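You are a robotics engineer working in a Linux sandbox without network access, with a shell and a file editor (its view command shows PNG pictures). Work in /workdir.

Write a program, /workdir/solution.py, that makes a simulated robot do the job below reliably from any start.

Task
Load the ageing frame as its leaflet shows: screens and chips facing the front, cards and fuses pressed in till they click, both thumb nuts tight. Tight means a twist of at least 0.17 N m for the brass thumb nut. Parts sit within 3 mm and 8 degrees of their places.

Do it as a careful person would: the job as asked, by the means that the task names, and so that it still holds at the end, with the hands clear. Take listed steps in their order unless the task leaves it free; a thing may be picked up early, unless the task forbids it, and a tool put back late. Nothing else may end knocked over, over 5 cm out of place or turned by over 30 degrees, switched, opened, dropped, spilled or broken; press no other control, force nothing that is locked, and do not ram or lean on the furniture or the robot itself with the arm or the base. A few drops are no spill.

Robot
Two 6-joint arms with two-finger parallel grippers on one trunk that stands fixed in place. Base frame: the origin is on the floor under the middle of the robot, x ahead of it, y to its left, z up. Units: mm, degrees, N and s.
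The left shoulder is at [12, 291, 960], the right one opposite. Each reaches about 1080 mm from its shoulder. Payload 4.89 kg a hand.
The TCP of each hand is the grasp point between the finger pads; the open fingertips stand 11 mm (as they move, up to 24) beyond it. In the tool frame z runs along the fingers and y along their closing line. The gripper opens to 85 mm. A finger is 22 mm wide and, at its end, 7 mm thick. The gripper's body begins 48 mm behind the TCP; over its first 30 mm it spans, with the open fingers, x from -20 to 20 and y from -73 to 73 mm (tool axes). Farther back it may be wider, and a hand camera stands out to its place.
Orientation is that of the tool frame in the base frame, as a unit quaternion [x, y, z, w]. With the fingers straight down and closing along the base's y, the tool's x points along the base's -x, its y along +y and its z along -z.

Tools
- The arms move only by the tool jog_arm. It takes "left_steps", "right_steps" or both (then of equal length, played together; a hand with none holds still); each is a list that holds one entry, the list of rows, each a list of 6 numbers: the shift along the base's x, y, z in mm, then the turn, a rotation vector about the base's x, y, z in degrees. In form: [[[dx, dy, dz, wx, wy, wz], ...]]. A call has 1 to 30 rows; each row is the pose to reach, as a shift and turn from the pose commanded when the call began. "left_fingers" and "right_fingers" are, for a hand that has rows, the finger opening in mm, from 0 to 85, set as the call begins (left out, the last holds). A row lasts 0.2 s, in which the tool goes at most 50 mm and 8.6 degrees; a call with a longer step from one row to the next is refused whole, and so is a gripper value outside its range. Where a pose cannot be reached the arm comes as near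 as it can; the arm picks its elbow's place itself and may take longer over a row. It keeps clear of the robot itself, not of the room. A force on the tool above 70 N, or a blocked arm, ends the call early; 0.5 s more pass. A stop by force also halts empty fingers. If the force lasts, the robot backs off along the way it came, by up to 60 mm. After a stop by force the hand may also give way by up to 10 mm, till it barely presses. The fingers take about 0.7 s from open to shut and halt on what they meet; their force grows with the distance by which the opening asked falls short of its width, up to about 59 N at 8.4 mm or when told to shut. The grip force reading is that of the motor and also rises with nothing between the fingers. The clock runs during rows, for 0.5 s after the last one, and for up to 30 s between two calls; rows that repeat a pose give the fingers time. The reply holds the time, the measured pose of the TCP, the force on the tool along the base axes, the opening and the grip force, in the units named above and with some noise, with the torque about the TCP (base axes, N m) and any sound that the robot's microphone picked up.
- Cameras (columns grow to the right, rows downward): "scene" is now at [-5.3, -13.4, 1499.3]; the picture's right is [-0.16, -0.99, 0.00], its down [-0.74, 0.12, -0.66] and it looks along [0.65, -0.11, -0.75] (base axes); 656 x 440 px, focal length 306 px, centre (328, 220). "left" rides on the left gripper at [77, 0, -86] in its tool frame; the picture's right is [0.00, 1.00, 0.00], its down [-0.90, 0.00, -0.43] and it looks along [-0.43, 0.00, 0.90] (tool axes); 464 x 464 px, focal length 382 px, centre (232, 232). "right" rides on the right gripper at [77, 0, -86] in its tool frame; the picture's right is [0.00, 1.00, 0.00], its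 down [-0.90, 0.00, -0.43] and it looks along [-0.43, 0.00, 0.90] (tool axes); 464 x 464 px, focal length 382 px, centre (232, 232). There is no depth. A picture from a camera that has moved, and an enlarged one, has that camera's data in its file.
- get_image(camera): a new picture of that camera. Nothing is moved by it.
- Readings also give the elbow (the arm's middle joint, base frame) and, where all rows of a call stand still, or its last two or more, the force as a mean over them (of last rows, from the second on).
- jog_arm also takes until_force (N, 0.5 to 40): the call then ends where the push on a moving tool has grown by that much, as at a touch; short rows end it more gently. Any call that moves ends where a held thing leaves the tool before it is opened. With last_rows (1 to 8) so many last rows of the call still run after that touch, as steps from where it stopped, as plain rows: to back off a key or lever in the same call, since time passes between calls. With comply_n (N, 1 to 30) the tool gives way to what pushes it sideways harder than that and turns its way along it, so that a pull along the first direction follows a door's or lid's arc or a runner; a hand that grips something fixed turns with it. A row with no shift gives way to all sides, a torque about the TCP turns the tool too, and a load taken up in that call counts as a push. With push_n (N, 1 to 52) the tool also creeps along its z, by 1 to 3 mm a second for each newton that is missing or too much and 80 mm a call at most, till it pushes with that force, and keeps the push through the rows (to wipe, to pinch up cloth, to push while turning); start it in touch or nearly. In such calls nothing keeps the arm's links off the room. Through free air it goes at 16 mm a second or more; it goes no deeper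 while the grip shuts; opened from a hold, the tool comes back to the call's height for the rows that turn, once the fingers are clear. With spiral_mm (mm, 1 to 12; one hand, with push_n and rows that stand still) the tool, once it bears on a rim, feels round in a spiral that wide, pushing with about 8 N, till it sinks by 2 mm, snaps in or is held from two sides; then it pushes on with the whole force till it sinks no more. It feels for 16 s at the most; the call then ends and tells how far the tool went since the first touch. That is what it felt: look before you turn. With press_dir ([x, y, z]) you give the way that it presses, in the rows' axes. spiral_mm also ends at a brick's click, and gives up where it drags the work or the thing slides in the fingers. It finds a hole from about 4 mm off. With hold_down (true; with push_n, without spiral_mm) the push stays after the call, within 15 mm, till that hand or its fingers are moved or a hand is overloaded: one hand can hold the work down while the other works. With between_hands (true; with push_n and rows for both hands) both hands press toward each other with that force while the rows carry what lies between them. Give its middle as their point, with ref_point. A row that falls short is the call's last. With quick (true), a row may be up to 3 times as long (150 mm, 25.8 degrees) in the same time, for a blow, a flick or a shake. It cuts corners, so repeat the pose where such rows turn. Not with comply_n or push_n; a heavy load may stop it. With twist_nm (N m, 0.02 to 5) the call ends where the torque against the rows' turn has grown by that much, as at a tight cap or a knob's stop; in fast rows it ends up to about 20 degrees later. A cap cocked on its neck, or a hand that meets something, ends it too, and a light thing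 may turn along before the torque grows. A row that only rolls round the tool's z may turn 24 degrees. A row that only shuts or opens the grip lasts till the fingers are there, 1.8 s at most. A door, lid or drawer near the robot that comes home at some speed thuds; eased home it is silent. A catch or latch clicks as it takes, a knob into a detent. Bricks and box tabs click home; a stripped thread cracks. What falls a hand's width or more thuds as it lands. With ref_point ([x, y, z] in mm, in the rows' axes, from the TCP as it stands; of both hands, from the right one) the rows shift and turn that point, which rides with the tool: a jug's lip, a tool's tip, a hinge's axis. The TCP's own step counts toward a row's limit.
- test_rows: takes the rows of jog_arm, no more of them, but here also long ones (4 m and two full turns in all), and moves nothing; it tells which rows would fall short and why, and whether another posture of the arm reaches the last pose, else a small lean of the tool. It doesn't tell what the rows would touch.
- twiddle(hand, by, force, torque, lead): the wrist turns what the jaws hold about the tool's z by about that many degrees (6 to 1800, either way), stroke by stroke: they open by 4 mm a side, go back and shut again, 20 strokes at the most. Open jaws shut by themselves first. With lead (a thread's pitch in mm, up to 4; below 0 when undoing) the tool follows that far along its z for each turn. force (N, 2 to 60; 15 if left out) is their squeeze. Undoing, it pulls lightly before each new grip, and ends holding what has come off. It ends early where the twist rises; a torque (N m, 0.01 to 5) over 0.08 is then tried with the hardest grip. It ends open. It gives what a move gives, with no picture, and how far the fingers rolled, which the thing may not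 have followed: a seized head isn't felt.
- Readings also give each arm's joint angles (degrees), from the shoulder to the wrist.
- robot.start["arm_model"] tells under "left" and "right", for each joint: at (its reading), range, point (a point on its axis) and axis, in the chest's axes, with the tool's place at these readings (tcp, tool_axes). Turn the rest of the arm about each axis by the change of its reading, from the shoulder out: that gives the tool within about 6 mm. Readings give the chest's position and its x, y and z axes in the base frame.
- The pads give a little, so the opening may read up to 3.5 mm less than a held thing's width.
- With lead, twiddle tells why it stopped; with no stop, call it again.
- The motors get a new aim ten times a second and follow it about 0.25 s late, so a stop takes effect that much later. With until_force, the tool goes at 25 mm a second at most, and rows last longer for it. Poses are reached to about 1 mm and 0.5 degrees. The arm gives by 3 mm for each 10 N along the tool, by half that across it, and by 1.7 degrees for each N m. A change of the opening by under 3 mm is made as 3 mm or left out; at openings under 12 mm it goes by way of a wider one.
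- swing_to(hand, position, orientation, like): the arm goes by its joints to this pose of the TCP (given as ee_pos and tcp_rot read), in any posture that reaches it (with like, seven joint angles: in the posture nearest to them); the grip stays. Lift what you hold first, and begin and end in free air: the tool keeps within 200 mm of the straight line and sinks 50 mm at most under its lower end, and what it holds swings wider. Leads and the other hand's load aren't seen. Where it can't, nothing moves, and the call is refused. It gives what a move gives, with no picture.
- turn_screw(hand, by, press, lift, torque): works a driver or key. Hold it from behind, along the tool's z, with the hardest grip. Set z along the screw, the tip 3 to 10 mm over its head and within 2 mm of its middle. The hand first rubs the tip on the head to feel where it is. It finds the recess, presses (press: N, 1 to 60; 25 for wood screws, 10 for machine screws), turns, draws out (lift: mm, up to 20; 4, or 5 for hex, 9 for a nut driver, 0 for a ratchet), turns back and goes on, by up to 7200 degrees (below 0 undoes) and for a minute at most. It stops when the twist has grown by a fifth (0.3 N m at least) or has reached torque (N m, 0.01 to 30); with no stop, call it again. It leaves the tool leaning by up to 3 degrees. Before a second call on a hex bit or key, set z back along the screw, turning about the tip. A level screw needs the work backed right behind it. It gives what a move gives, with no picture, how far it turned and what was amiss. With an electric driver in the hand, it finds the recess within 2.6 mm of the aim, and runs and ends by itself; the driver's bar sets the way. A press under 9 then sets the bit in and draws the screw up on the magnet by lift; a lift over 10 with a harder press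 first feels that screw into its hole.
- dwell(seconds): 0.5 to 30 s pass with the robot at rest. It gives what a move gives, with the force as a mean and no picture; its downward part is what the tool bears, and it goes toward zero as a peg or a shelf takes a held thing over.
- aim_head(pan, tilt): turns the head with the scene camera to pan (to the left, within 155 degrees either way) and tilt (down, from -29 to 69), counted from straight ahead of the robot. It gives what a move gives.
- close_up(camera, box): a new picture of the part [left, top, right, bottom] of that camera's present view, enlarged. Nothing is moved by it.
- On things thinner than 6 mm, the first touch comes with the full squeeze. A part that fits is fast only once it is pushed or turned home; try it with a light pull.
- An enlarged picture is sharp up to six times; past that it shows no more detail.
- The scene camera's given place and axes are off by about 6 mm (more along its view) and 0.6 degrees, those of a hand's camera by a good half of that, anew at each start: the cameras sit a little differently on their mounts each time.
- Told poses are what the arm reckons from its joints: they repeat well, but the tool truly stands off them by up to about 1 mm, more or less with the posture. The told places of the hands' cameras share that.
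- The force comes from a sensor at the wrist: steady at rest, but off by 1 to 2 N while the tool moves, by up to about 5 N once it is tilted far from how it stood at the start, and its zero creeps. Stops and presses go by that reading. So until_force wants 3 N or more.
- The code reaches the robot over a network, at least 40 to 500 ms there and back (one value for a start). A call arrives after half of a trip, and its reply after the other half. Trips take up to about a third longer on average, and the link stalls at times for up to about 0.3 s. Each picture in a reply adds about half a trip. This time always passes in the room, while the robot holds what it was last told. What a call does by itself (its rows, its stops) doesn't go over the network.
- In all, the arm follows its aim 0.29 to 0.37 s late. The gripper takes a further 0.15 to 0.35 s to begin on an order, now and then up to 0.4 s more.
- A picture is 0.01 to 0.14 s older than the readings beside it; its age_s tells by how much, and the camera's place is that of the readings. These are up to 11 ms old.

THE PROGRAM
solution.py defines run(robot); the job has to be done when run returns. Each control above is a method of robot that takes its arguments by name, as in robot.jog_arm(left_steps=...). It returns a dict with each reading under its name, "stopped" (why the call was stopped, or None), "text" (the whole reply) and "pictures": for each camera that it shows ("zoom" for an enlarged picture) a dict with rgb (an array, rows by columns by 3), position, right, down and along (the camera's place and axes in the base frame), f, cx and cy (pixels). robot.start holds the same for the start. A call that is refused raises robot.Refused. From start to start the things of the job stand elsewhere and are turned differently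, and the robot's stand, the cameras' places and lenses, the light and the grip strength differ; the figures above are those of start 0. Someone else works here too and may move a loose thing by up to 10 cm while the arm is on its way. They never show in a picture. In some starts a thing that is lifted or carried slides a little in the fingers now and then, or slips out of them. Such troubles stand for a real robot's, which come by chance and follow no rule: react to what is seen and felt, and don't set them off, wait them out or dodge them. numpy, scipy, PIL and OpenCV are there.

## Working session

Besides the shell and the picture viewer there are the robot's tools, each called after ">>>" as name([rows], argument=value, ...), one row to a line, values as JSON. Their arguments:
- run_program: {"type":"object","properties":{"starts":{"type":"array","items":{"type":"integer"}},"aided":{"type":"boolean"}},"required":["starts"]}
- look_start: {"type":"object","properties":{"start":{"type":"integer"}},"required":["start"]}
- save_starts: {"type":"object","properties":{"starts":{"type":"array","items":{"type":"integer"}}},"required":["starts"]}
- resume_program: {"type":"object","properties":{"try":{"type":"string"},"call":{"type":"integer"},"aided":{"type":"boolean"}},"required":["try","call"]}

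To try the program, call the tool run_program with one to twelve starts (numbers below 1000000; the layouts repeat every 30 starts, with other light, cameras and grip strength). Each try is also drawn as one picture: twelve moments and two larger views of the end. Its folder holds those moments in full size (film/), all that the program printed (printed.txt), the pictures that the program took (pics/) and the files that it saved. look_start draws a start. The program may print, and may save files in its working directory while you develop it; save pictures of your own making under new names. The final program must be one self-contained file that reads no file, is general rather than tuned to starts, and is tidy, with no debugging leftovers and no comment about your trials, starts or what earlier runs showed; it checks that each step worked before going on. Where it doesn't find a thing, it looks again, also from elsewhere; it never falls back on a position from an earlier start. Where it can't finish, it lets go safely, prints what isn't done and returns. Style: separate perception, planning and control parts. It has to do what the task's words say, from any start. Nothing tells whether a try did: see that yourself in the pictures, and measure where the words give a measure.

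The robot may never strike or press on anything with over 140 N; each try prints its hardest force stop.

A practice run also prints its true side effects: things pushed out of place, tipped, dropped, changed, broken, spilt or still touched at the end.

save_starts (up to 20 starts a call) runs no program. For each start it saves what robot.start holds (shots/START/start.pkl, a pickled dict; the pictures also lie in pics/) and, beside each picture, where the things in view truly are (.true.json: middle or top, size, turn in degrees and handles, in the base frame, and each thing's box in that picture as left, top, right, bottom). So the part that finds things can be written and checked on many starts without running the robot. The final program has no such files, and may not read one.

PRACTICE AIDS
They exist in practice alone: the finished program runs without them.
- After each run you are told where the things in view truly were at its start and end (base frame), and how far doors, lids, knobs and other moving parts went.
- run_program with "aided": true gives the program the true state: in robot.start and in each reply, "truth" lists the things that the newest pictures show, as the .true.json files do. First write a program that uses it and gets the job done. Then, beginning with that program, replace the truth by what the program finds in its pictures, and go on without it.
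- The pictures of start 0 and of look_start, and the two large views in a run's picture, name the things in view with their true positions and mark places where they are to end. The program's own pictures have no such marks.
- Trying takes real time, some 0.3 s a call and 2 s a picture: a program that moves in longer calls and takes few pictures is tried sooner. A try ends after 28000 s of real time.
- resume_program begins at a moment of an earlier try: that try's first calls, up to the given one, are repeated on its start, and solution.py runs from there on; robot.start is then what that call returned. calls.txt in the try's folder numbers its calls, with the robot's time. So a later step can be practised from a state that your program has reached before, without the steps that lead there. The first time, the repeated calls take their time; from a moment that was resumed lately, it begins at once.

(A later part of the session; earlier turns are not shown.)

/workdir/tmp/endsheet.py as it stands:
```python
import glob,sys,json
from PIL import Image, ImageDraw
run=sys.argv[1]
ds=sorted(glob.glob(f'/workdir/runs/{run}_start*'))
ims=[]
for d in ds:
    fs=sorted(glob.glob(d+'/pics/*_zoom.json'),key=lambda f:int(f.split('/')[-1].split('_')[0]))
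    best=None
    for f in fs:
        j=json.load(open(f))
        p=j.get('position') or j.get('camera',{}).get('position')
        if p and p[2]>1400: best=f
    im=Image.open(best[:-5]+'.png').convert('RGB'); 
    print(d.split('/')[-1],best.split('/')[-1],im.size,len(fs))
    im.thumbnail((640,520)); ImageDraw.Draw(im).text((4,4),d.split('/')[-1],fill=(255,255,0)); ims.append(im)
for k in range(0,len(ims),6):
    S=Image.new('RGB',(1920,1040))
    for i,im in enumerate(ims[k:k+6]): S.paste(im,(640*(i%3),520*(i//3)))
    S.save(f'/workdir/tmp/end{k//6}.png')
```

View /workdir/tmp/a.png

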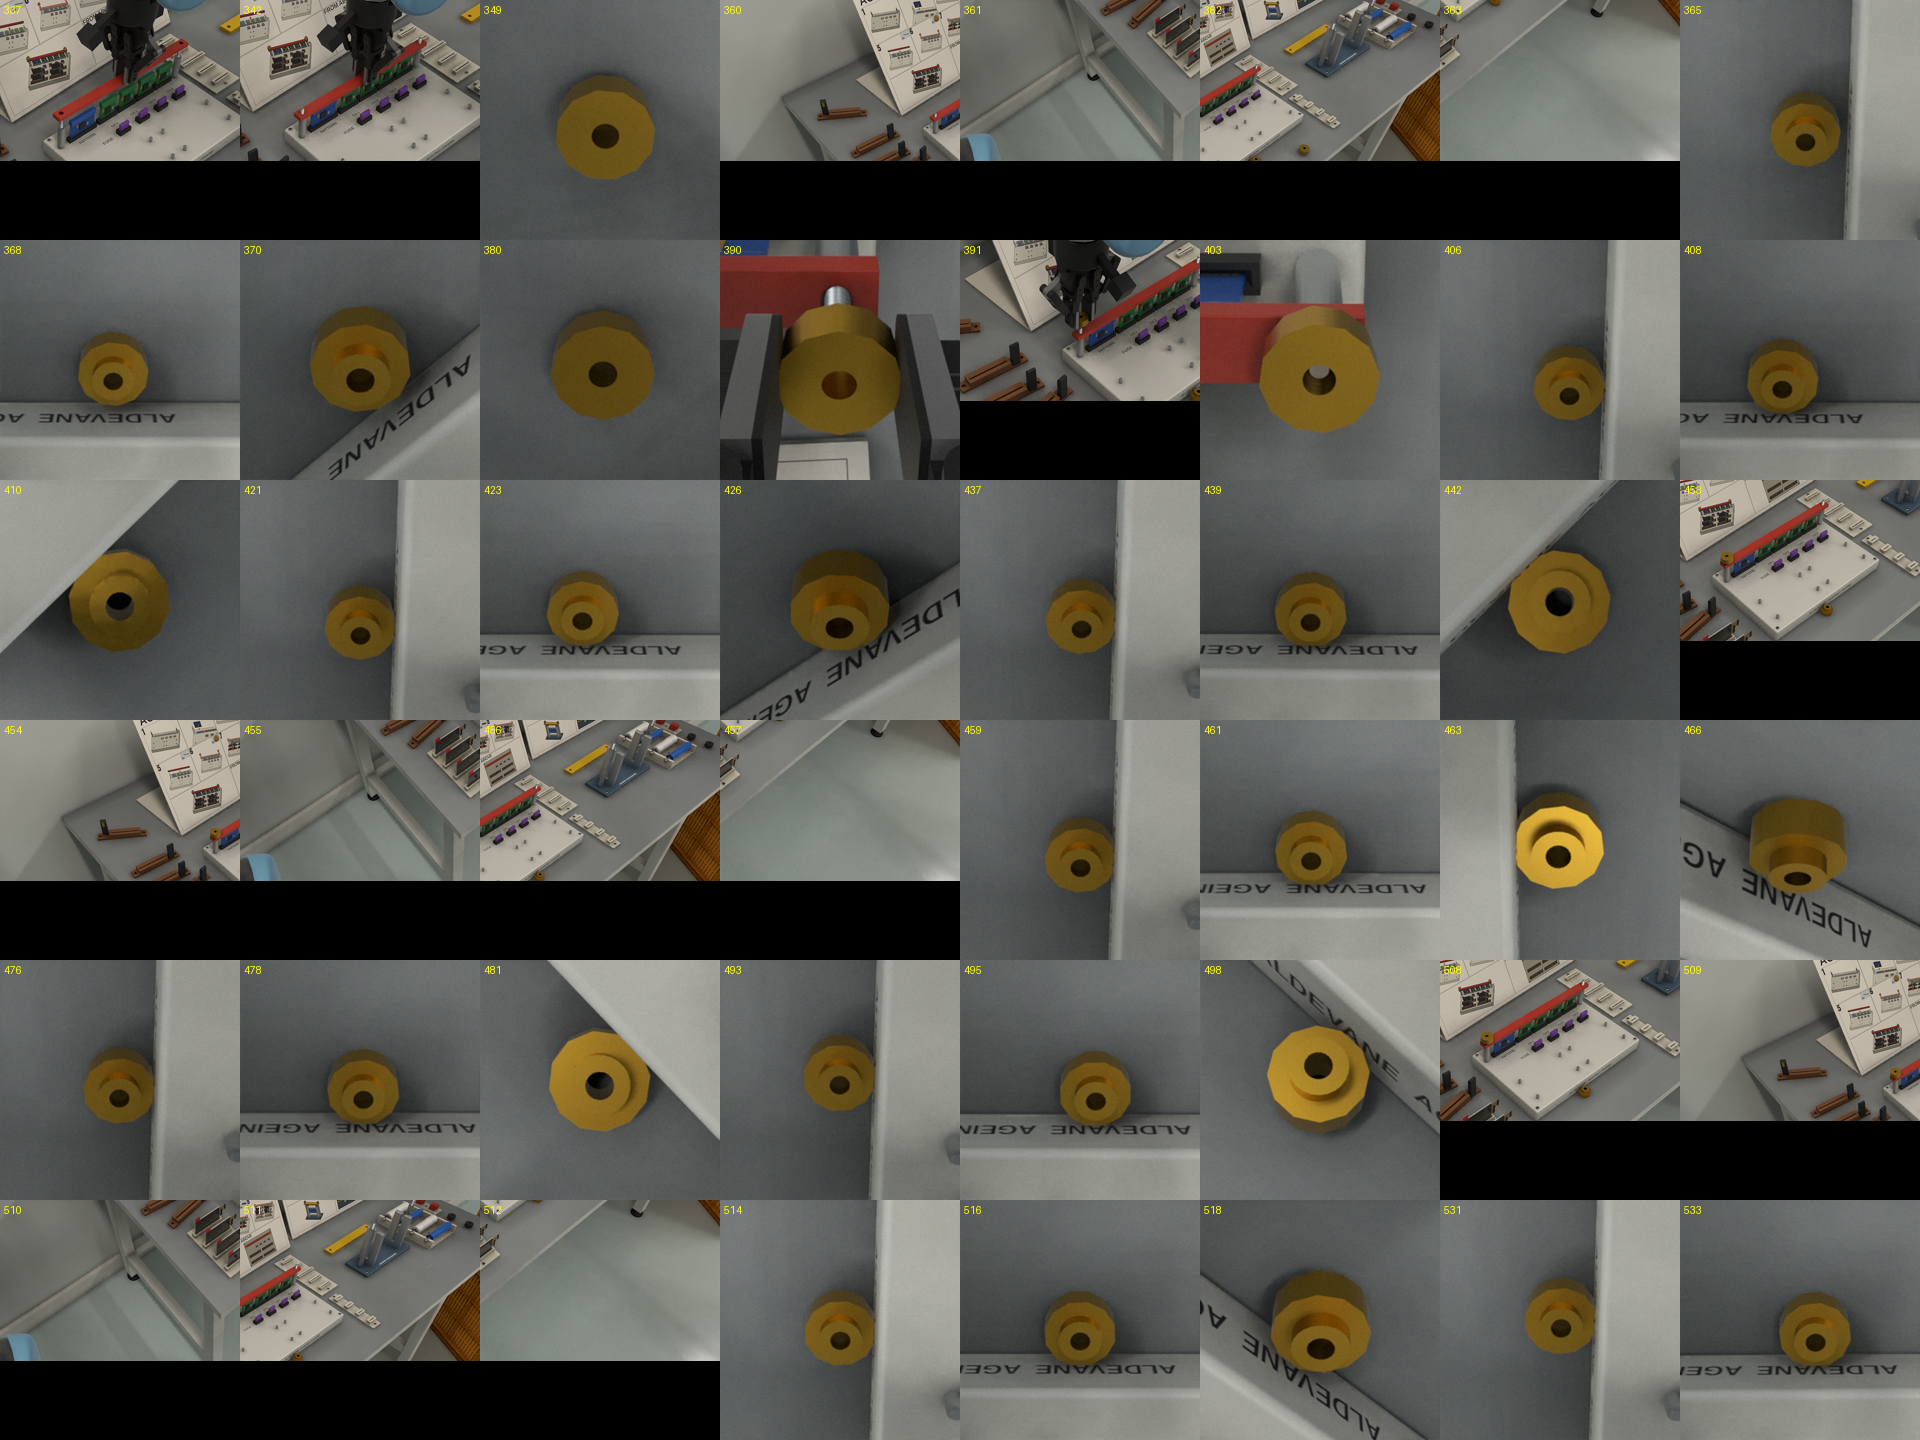

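```bash
cd /workdir && cat src/57_planner.py; grep -n "def work_on" -A45 src/80_job.py
```

```text
class Move:
    """One part's trip in one hand: to its seat, or, where seat is None, to a rest on the way.

    After a makeshift move it is open how the part will come to lie.
    """

    def __init__(self, thing, arm, grip, target, seat, cost, makeshift=False):
        self.thing, self.arm, self.grip, self.target, self.seat, self.cost = thing, arm, grip, target, seat, cost
        self.makeshift = makeshift


class Planner:
    """Chooses the arm, the grip and the rests for a part. Of the arms it needs only their kinematic chains."""

    RELAY_COST, SECOND_ARM_COST, FAILURE_COST, MAKESHIFT_COST = 6.0, 4.0, 4.0, 36.0

    def __init__(self, bench, arms):
        self.bench, self.arms = bench, arms

    def obstacles(self, thing):
        """What the hand has to stay clear of when it handles a part."""
        solids = self.bench.obstacles([thing], unknown=True)
        if not thing.cramped:
            return solids
        return [inset(solid, 2.0) if solid[:, 2].max() > thing.middle[2] and is_near(solid, thing) else solid
                for solid in solids]

    def holding_cost(self, arm, grip, pose, obstacles):
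        """How awkward it is to hold a part at a pose with a grip; infinite where it is out of reach or too tight."""
        tool = raised(pose @ grip.pose, 0.5 * grip.by_touch)
        lean = 180.0 - tilt_of(tool)
        if lean > 62 or abs(tool[2, 1]) > 0.6:
            return np.inf
        hand = hand_solids(grip.opening)
        if clearance(carried(tool, finger_solids(grip.width) + hand), obstacles, 1.0) < 0.3:
            return np.inf
        way = [solid for height in (3, 15, 35) for solid in carried(over(tool, height), hand)]
        gap = clearance(way, obstacles, 3.0)
        joints = arm.chain.solve(tool) if gap > 0.5 else None
        if joints is None or arm.chain.solve(raised(tool, 35), relaxed=True) is None:
            return np.inf
        if clearance(arm.chain.solids(joints), obstacles, 5.0) < 5.0:
            return np.inf
        camera_low = max(-tool[2, 0], 0.0)
        return lean / 12 + 3 * camera_low + (3.0 - gap) + max(0.0, 25 - joints[2]) / 12 + abs(joints[5]) / 400

    def seating_cost(self, arm, grip, seat, pose, obstacles):
        """The same at a seat. A hard push wants the tool upright, and any seat a firm grip."""
        cost = self.holding_cost(arm, grip, pose, obstacles) + 20 * (grip not in GRIPS[seat.kind])
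        return cost + seat.clicks * (180.0 - tilt_of(pose @ grip.pose)) / 3

    def holds(self, thing, improvised=()):
        """Each arm with each grip, and what that choice costs by itself."""
        further = FALLEN_GRIPS[thing.kind] if thing.lies else HEMMED_BAR_GRIPS if thing.kind is BAR else []
        grips = GRIPS[thing.kind] + further + list(improvised)
        return [(arm, grip, grip.cost + k * self.SECOND_ARM_COST + self.FAILURE_COST * thing.failed.count(grip))
                for k, arm in enumerate(self.arms) for grip in grips]

    def direct_move(self, things, seat):
        """The cheapest way to bring one of these parts to a seat in one go, or None."""
        best, least = None, np.inf
        for thing in things:
            obstacles = self.obstacles(thing)
            for arm, grip, cost in self.holds(thing):
                cost += len(thing.failed)
                if cost + (180.0 - tilt_of(thing.pose @ grip.pose)) / 12 >= least:
                    continue
                cost += self.holding_cost(arm, grip, thing.pose, obstacles)
                for target in seat.poses(self.bench.frame) if cost < least else ():
                    total = cost + self.seating_cost(arm, grip, seat, target, obstacles)
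                    if total < least:
                        best, least = Move(thing, arm, grip, target, seat, total), total
        return best

    def open_spots(self, thing):
        """Places where a part can be laid down with room all round: on the frame, or else on the bench."""
        bench, size = self.bench, np.ptp(np.concatenate(thing.kind.bulk), axis=0).max()
        spots = ([bench.frame @ shift(x, -45) for x in (60, -60, 0)]
                 + [bench.ground @ shift(x, -145) for x in (90, 30, -30, -90)]
                 + [bench.ground @ shift(x, y) for x, y in ((-210, 70), (-210, 130), (60, 145), (-60, 145), (0, 145))])
        room = block(0, 0, size + 31, min(size + 17, 90), (0, 9))
        parts = [solid for other in bench.things if other is not thing for solid in other.solids()]
        return [spot for spot in spots if clearance([carry(spot, room)], parts) > 0][:3]

    def rests(self, thing):
        """Poses in which a part can be put down, to be taken again another way."""
        bench, kind = self.bench, thing.kind
        holders = [pose for held, pose in bench.holders if held is kind or kind in CARDS and held is PATTERN_CARD]
        if kind is FUSE and bench.fuse_rack is not None:
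            holders = [bench.fuse_rack @ shift(0, y, FUSE_IN_HOLDER) for y in FUSE_HOLDERS]
        stances = [np.eye(4)] + [DISPLAY_ON_SIDE] * (kind is DISPLAY and thing.lies)
        in_holders = [holder @ turn(Z * spin) @ stance for holder in holders for spin in FACES for stance in stances]
        in_open = []
        if kind in (CRADLE, BAR, NUT):
            in_open += [bench.ground @ shift(x, y) @ turn(Z * yaw)
                        for x, y in ((0, -140), (-90, -140), (90, -140), (-210, 70), (-210, 130), (0, 145))
                        for yaw in (0, 90, 180, -90)]
        if kind is BAR:
            in_open += [bench.ground @ shift(x, y) @ turn(Z * spin)
                        for x, y, spin in itertools.product((0, 30, -30), (134, 160), FACES)]
        if kind is FUSE:
            in_open += [spot @ turn(Z * yaw) @ kind.lying(True) @ turn(Z * spin)
                        for spot, yaw, spin in itertools.product(self.open_spots(thing), (0, 45, -45), FACES)]
        elif thing.lies and kind is not BAR:
            in_open += [spot @ turn(Z * yaw) @ kind.lying(thing.pose[2, 1] > 0)
                        for spot, yaw in itertools.product(self.open_spots(thing), range(0, 360, 45))]
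        others = [solid for other in bench.things if other is not thing for solid in other.solids()]
        fixed = self.obstacles(thing)
        in_open = [pose for pose in in_open if clearance(carried(raised(pose, 1.0), kind.bulk), fixed, 1.0) > 0.5]
        return [pose for pose in in_holders + in_open if clearance(carried(pose, kind.bulk), others, 5.0) >= 5.0]

    def relayed_move(self, thing, seat, improvised=()):
        """The first move of the cheapest way to a seat by one or two rests, or None."""
        obstacles, holds = self.obstacles(thing), self.holds(thing, improvised)
        seats = seat.poses(self.bench.frame)
        poses = [thing.pose] + self.rests(thing)
        costs = np.array([[self.holding_cost(arm, grip, pose, obstacles) for arm, grip, _ in holds] for pose in poses]
                         + [[self.seating_cost(arm, grip, seat, pose, obstacles) for arm, grip, _ in holds]
                            for pose in seats])
        legs = costs[:, None] + costs[None] + [cost for _, _, cost in holds]
        to_go = legs.min(2)[:, -len(seats):].min(1)
        to_go = np.minimum(to_go, (legs.min(2) + to_go + self.RELAY_COST).min(1))
        totals = (legs[0] + to_go[:, None] + self.RELAY_COST + len(thing.failed))[1:-len(seats)]
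        if not totals.size or totals.min() == np.inf:
            return None
        rest, hold = np.unravel_index(totals.argmin(), totals.shape)
        return Move(thing, *holds[hold][:2], poses[1 + rest], None, totals.min())

    def makeshift_move(self, thing, improvised):
        """A move that lifts a part out of a tight spot or an odd attitude, in any grip that holds.

        It lays the part down in the open, as flat as it can.
        """
        bench, kind = self.bench, thing.kind
        obstacles = self.obstacles(thing)
        offers = [(arm, grip, cost) for arm, grip, cost in self.holds(thing, improvised) if grip not in thing.failed]
        options = []
        for arm, grip, cost in offers:
            cost += self.holding_cost(arm, grip, thing.pose, obstacles) / 4
            for tip in [0 * Y] + either_way(25 * Y, 50 * Y, 33 * X) if cost < np.inf else ():
                pose = thing.pose @ grip.pose @ turn(tip) @ inverse(grip.pose)
                slant = 1 - abs(pose[2, 2 if kind in (BAR, NUT) else 1])
                options.append((cost + 12 * slant + length(tip) / 25, arm, grip, pose))
        for cost, arm, grip, pose in sorted(options, key=lambda option: option[0])[:60]:
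            fingers = carried(grip.pose, finger_solids(grip.opening))
            lowest = np.concatenate(carried(pose, kind.bulk + fingers))[:, 2].min()
            middle = np.concatenate(carried(pose, kind.bulk)).mean(0)
            for spot, yaw in itertools.product(self.open_spots(thing), (0, 60, -60, 120, -120)):
                target = spot @ placed(0.5 * Z, yaw - yaw_of(spot)) @ shift(*-middle[:2], -lowest) @ pose
                if (clearance(carried(target, kind.bulk), obstacles, 1.0) > 0.3
                        and self.holding_cost(arm, grip, target, obstacles) < np.inf):
                    return Move(thing, arm, grip, target, None, cost, makeshift=True)
        return None

    def improvised_move(self, thing, seat):
        """A move for a part that the usual grips don't suit, or None."""
        improvised = pinches(thing, self.obstacles(thing))
        relayed = None if thing.kind is FUSE else self.relayed_move(thing, seat, improvised)
        return relayed or self.makeshift_move(thing, improvised)

    def best_move(self, things, seat):
        best = self.direct_move(things, seat)
        if best is None or best.cost > 2 * self.RELAY_COST + 4:
            moves = [best] + [self.relayed_move(thing, seat) for thing in things]
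            best = min((move for move in moves if move), key=lambda move: move.cost, default=None)
        studied = [thing for thing in things if not thing.doubtful]
        if best is None or best.cost > self.MAKESHIFT_COST and seat.kind is FUSE:
            moves = (self.improvised_move(thing, seat) for thing in studied)
            best = next((move for move in moves if move), best)
        if best is None and not all(thing.cramped for thing in studied):
            for thing in studied:
                thing.cramped = True
            return self.best_move(studied, seat)
        return best

    def plan(self, seat):
        """The next move toward filling a seat, or None. A part that has fallen comes first, as it may be in the way."""
        things, space = self.bench.loose(seat.kind), carried(seat.poses(self.bench.frame)[0], seat.kind.bulk)
        things = [thing for thing in things if clearance(thing.solids(), space, 1.0) < 0] or things
        fallen = [thing for thing in things if len(thing.failed) < 3 and (
            thing.lies and seat.kind is not FUSE or clearance(thing.solids(), [self.bench.over_frame], 1.0) < 0)]
        return fallen and self.best_move(fallen, seat) or self.best_move(things, seat)

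    def is_free(self, arm, pose, opening):
        """Whether a hand can stand at a pose with room to spare."""
        joints = arm.chain.solve(pose, relaxed=True)
        return joints is not None and clearance(carried(pose, hand_solids(opening)) + arm.chain.solids(joints),
                                                self.bench.obstacles(unknown=True), 8.0) >= 8.0

    def sighting(self, arm, tool, kind):
        """Pose near a grip, and opening, from which the hand's camera sees the part well."""
        back = 190 if kind is BAR else 55
        aside = shift(*carry(self.bench.frame, -45 * Y) - self.bench.frame[:3, 3]) if kind is DISPLAY else np.eye(4)
        for distance, rise in ((back, 0), (back, 20), (55, 20), (45, 40), (20, 60), (0, 60), (0, 90)):
            pose = aside @ raised(hover_pose(tool, distance), rise)
            if self.is_free(arm, pose, WIDE_OPEN):
                return pose, WIDE_OPEN
        return over(tool, 35), None

    def lookouts(self, point, distance, spins, camera_seats):
        """Arms and poses from which a hand's camera looks at a point, the handiest first."""
        for arm, lean, spin in itertools.product(self.arms, (0, 15, 30), spins):
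            pose = viewpoint(arm.chain, camera_seats[arm], point, yaw_of(self.bench.frame) + spin, lean, distance)
            if self.is_free(arm, pose, WIDE_OPEN):
                yield arm, pose

    def press_grip(self, arm, thing, top):
        """The handiest way to set the shut fingers on a part's top, or None."""
        obstacles = self.obstacles(thing)
        grips = [Grip((0, 0, 0), spin, lean, -11 * np.sin(np.radians(abs(lean))), 0, 0)
                 for spin in FACES + EDGES for lean in LEANS[:5]]
        costs = [self.holding_cost(arm, grip, top, obstacles) for grip in grips]
        return grips[int(np.argmin(costs))] if min(costs) < np.inf else None
29:    def work_on(self, seat):
30-        """Makes one move for a seat. Where things keep going wrong, it looks the frame and the bench over again."""
31-        seat.moves += 1
32-        if seat.moves > self.MOVES_PER_SEAT:
33-            raise Trouble(f"{seat.name} couldn't be fitted")
34-        try:
35-            dump_state(self)  #dev
36-            move = self.next_move(seat)
37-            dump_state(self)  #dev
38-            if move:
39-                log('MOVE', seat.name, 'seat' if move.seat else ('rest', show(self.station, move.target)), move.arm.side, move.grip.label, move.cost, 'from', show(self.station, move.thing.pose))  #dev
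40-                Trip(self.station, move).run()
41-        except Mishap as mishap:
42-            print(f"{seat.name}: {mishap}")
43-            log('MISHAP', seat.name, str(mishap))  #dev
44-            seat.mishaps += 1
45-            if seat.mishaps % 3 == 0:
46-                self.station.review(self.seats)
47-                self.station.survey()
48-
49-    def undone(self):
50-        return [seat for seat in self.seats if not seat.thing]
51-
52-    def run(self):
53-        """Fills the seats in their order. The frame is looked over before the bar covers the cards, and at the end."""
54-        try:
55-            self.station.set_up()
56-            while self.undone():
57-                seat = self.undone()[0]
58-                self.work_on(seat)
59-                if seat.thing and (not self.undone() or self.undone()[0].kind is BAR):
60-                    self.station.review(self.seats)
61-        finally:
62-            self.station.park(self.station.arms)
63-
64-
65-def run(robot):
66-    robot = Logged(robot)  #dev
67-    job = Job(robot)
68-    try:
69-        job.run()
70-    except (Trouble, Mishap) as trouble:
71-        print(f"Stopped: {trouble}")
72-        log('STOPPED', str(trouble))  #dev
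73-    undone = [seat.name for seat in job.undone()]
74-    print("Not done: " + ", ".join(undone) if undone else "The frame is loaded.")
```

```bash
cd /workdir && python3 build.py; sed -n 1,28p src/80_job.py; cat off.py | head -60; sed -n 340,372p runs/064_start1358/calls.txt | awk '{printf "%s:%s:%s ", $1,$2,substr($4,1,1)}'
```

```text
2728 lines
# ======================================================================================================
# The job
# ======================================================================================================

class Job:
    MOVES_PER_SEAT = 24

    def __init__(self, robot):
        self.station = Station(robot)
        self.seats = leaflet_steps()

    def next_move(self, seat):
        """Plans the next move for a seat, after a new look at the bench if a part is missing or nothing suits."""
        station = self.station
        for second_look in (False, True):
            if second_look:
                station.bench.forget(seat.kind)
            if second_look or (station.bench.missing() and not station.bench.surveyed):
                station.survey()
            move = station.planner.plan(seat)
            for thing in [move.thing] if move else station.bench.loose(seat.kind):
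                if thing.doubtful:
                    station.study(thing)
                    return None
            if move:
                return move
        raise Trouble(f"no part for {seat.name} was found within reach")

"""exec(open('off.py').read()): the program's names plus replay helpers."""
import sys; sys.path.insert(0,'/workdir')
import build,replay,dev
exec(build.source()); DEV['echo']=True
Logged=lambda r,*a:r
VIEWS={}
_look=Camera.look
def _spy(self,*a,**k):
    v=_look(self,*a,**k); VIEWS[self.link.robot.dev.get('n')]=v; DEV['n']=self.link.robot.dev.get('n'); return v
Camera.look=_spy
class Still:
    """A robot that stands at one call of a logged try."""
    def __init__(s,run): s.R=replay.replies(run); s.by={n:(name,kw,r) for n,name,kw,r in s.R}; s.start=replay.full(s.R[0][3]); s.dev={}
def view_at(still,job,n,cam,parts=1):
    for k in sorted(still.by):
        if k<=n: job.link.readings.update(still.by[k][2])
    ps=[replay.picture(list(still.by[k][2]['pictures'].values())[0]) for k in range(n-parts+1,n+1)]
    return View(stitched(ps) if parts>1 else ps[0],cam.mount,[s for a in job.arms for s in a.solids()])
def station_of(run):
    """The station after its set-up in a logged try, and that try's calls."""
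    e=DEV['echo']; DEV['echo']=False
    job=Job(replay.Replay(run)); job.station.set_up(); job.station.survey(); DEV['echo']=e
    return job.station, Still(run)
def seen(st,S,n,cam='right',parts=1):
    return view_at(S,st,n,st.scene if cam=='scene' else [c for c in st.cameras.values() if c.name==cam][0],parts)
def at(st,six): return st.bench.frame@nudge(np.array(six,float))
def dry(st,verbose=True):
    """Plans the whole job on the bench as known, as if every move worked."""
    import time,copy
    out=[]
    for seat in leaflet_steps():
        for _ in range(5):
            t=time.time(); m=st.planner.plan(seat); t=time.time()-t
            if m is None: print('  NONE',seat.name,[st.bench.local(x.middle).round() for x in st.bench.loose(seat.kind)]); break
            if verbose or not m.seat or m.cost>6: print(' ',seat.name,'seat' if m.seat else ('rest',show(st,m.target).round()),m.arm.side,_fmt(m.grip.label),round(m.cost,1),'from',st.bench.local(m.thing.middle).round(),f'{t:.1f}s')
            m.thing.pose=m.target
            if m.seat: m.thing.fitted=True; break
def job_at(run,n):
    """The job with the state dumped at or before call n of a logged try, and that try's calls."""
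    S=Still(run); job=Job(S); load_state(job,run,n)
    for k in sorted(S.by):
        if k<=n: job.station.link.readings.update(S.by[k][2])
    return job,job.station,S
def held_cases(pattern='*'):
    import glob,pickle
    kinds={k.name:k for k in KINDS}
    for f in sorted(glob.glob(f'/workdir/tmp/held_{pattern}.pkl')):
        for c in pickle.load(open(f,'rb')):
            c['kind']=kinds[c['kind']]; yield c
def views_of(c): return [View(replay.picture(p),m,bl,bi) for p,m,bl,bi in c['views']]
def crop(v,solids_list,points,size=400,cue=None):
    px=v.project(points); mid=(px.min(0)+px.max(0))/2; half=max(np.ptp(px,axis=0).max()*.65,30); k=size/(2*half)
    src=np.clip(v.rgb*min(3,150/np.percentile(v.rgb,70)),0,255) if cue is None else np.dstack([np.clip(cue*255,0,255)]*3)
    M=np.array([[k,0,size/2-k*mid[0]],[0,k,size/2-k*mid[1]]])
    im=cv2.warpAffine(src.astype(np.uint8),M,(size,size),flags=cv2.INTER_CUBIC)
    for solids,col in solids_list:
        for s in solids:
            cv2.polylines(im,[np.round((np.clip(v.hull(s)[1],-3000,3000)*k+M[:,2])*16).astype(np.int32)],True,col,1,cv2.LINE_AA,4)
    return im
def drop_cases(runs='026',kind=None):
340:733.2:j 341:737.8:j 342:737.9:c 343:738.1:c 344:742.7:j 345:743.9:j 346:745.9:j 347:811.5:t 348:875.9:t 349:910.9:t 350:912.5:j 351:914.4:j 352:917.4:j 353:917.5:c 354:943.9:j 355:944.0:c 356:948.3:j 357:948.4:c 358:982.0:j 359:982.1:c 360:985.7:j 361:987.0:j 362:989.2:j 363:991.7:j 364:993.3:j 365:994.6:j 366:996.6:j 367:1026.2:j 368:1027.7:j 369:1027.8:c 370:1032.1:j 371:1032.2:c 372:1064.1:j 
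```

>>> run_program(starts=[1358], aided=true)

```text
start 1358: the program ran to its end; ended at 1422 s after 562 calls; force stops 0; side effects: none; picture: runs/065_start1358/film.png
truly, at the start (base frame, mm): brown module cradle middle [572.0, 109.0, 766.0], turned -36.0 degrees; burn-in display middle [458.0, -14.0, 774.0], turned -45.0 degrees; brown module cradle middle [592.0, 165.0, 766.0], turned -51.0 degrees; burn-in display middle [482.0, 10.0, 774.0], turned -45.0 degrees; brown module cradle middle [643.0, 199.0, 766.0], turned -50.0 degrees; burn-in display middle [506.0, 34.0, 774.0], turned -45.0 degrees; brown module cradle middle [732.0, 299.0, 766.0], turned 102.0 degrees; burn-in display middle [530.0, 58.0, 774.0], turned -45.0 degrees; red clamp bar middle [810.0, 15.0, 744.0], turned -42.0 degrees; purple blade fuse middle [763.0, -319.0, 755.0], turned -45.0 degrees; green driver card middle [883.0, -217.0, 766.0], turned -45.0 degrees; purple blade fuse middle [851.0, -337.0, 743.0], turned 168.0 degrees; green driver card middle [907.0, -193.0, 766.0], turned -45.0 degrees; purple blade fuse middle [811.0, -271.0, 755.0], turned -45.0 degrees; green driver card middle [955.0, -145.0, 766.0], turned -45.0 degrees; purple blade fuse middle [835.0, -247.0, 755.0], turned -45.0 degrees
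truly, at the end (base frame, mm): brown module cradle middle [719.0, -176.0, 794.0], turned -45.0 degrees; burn-in display middle [753.0, -142.0, 804.0], turned -45.0 degrees; brown module cradle middle [656.0, -46.0, 794.0], turned -45.0 degrees; burn-in display middle [656.0, -46.0, 804.0], turned -45.0 degrees; brown module cradle middle [753.0, -142.0, 794.0], turned -45.0 degrees; burn-in display middle [719.0, -176.0, 804.0], turned -45.0 degrees; brown module cradle middle [623.0, -80.0, 794.0], turned -45.0 degrees; burn-in display middle [623.0, -80.0, 804.0], turned -45.0 degrees; red clamp bar middle [764.0, -35.0, 817.0], turned -45.0 degrees; purple blade fuse middle [713.0, -40.0, 779.0], turned -45.0 degrees; green driver card middle [742.0, -12.0, 790.0], turned -45.0 degrees; purple blade fuse middle [807.0, -134.0, 779.0], turned 135.0 degrees; green driver card middle [773.0, -43.0, 790.0], turned -45.0 degrees; purple blade fuse middle [745.0, -72.0, 779.0], turned -45.0 degrees; green driver card middle [804.0, -74.0, 790.0], turned -45.0 degrees; purple blade fuse middle [776.0, -103.0, 779.0], turned -45.0 degrees
The frame is loaded.
```

```bash
cd /workdir && ls && md5sum solution.py tmp/final_v4.py && wc -l src/*.py
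```

```text
build.py
dev.py
dev_wrap.py
grab.py
lg.sh
lib0.py
m1.py
m2.py
m3.py
m4.py
m5.py
m6.py
off.py
pic.py
pics
replay.py
rsheet.py
runs
sheet.py
shots
solution.py
src
src_run19
src_run21
src_run24
src_run26
src_run27
src_run29
src_run31
src_run33
src_run37
src_run41
src_run44
src_run60
start0
tmp
67a8dcd53cf87ce86c20d4ac6612c453  solution.py
d9c5019153a4c19d5b984aa0274539d3  tmp/final_v4.py
   203 src/10_geometry.py
   165 src/20_kit.py
   259 src/30_outline.py
   318 src/40_finding.py
   118 src/42_fallen.py
   206 src/45_bench.py
    69 src/50_kinematics.py
   194 src/52_grips.py
    46 src/55_routes.py
   213 src/57_planner.py
   164 src/70_control.py
   268 src/74_station.py
   315 src/76_trip.py
    74 src/80_job.py
  2612 total
```

```bash
cd /workdir && cp tmp/final_v4.py solution.py && md5sum solution.py && python3 tmp/endsheet.py 064 && ls tmp/end*.png && ls runs 2>/dev/null | tail -5
```

```text
d9c5019153a4c19d5b984aa0274539d3  solution.py
064_start1201 673_zoom.json (656, 440) 127
064_start1232 630_zoom.json (656, 440) 112
064_start1264 639_zoom.json (656, 440) 115
064_start1295 583_zoom.json (656, 440) 106
064_start1326 592_zoom.json (656, 440) 105
064_start1358 608_zoom.json (656, 440) 128
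064_start1389 564_zoom.json (656, 440) 95
064_start1422 624_zoom.json (656, 440) 117
064_start1453 639_zoom.json (656, 440) 115
064_start1485 640_zoom.json (656, 440) 117
064_start1521 620_zoom.json (656, 440) 112
064_start1557 658_zoom.json (656, 440) 110
tmp/end0.png
tmp/end1.png
064_start1453
064_start1485
064_start1521
064_start1557
065_start1358
```

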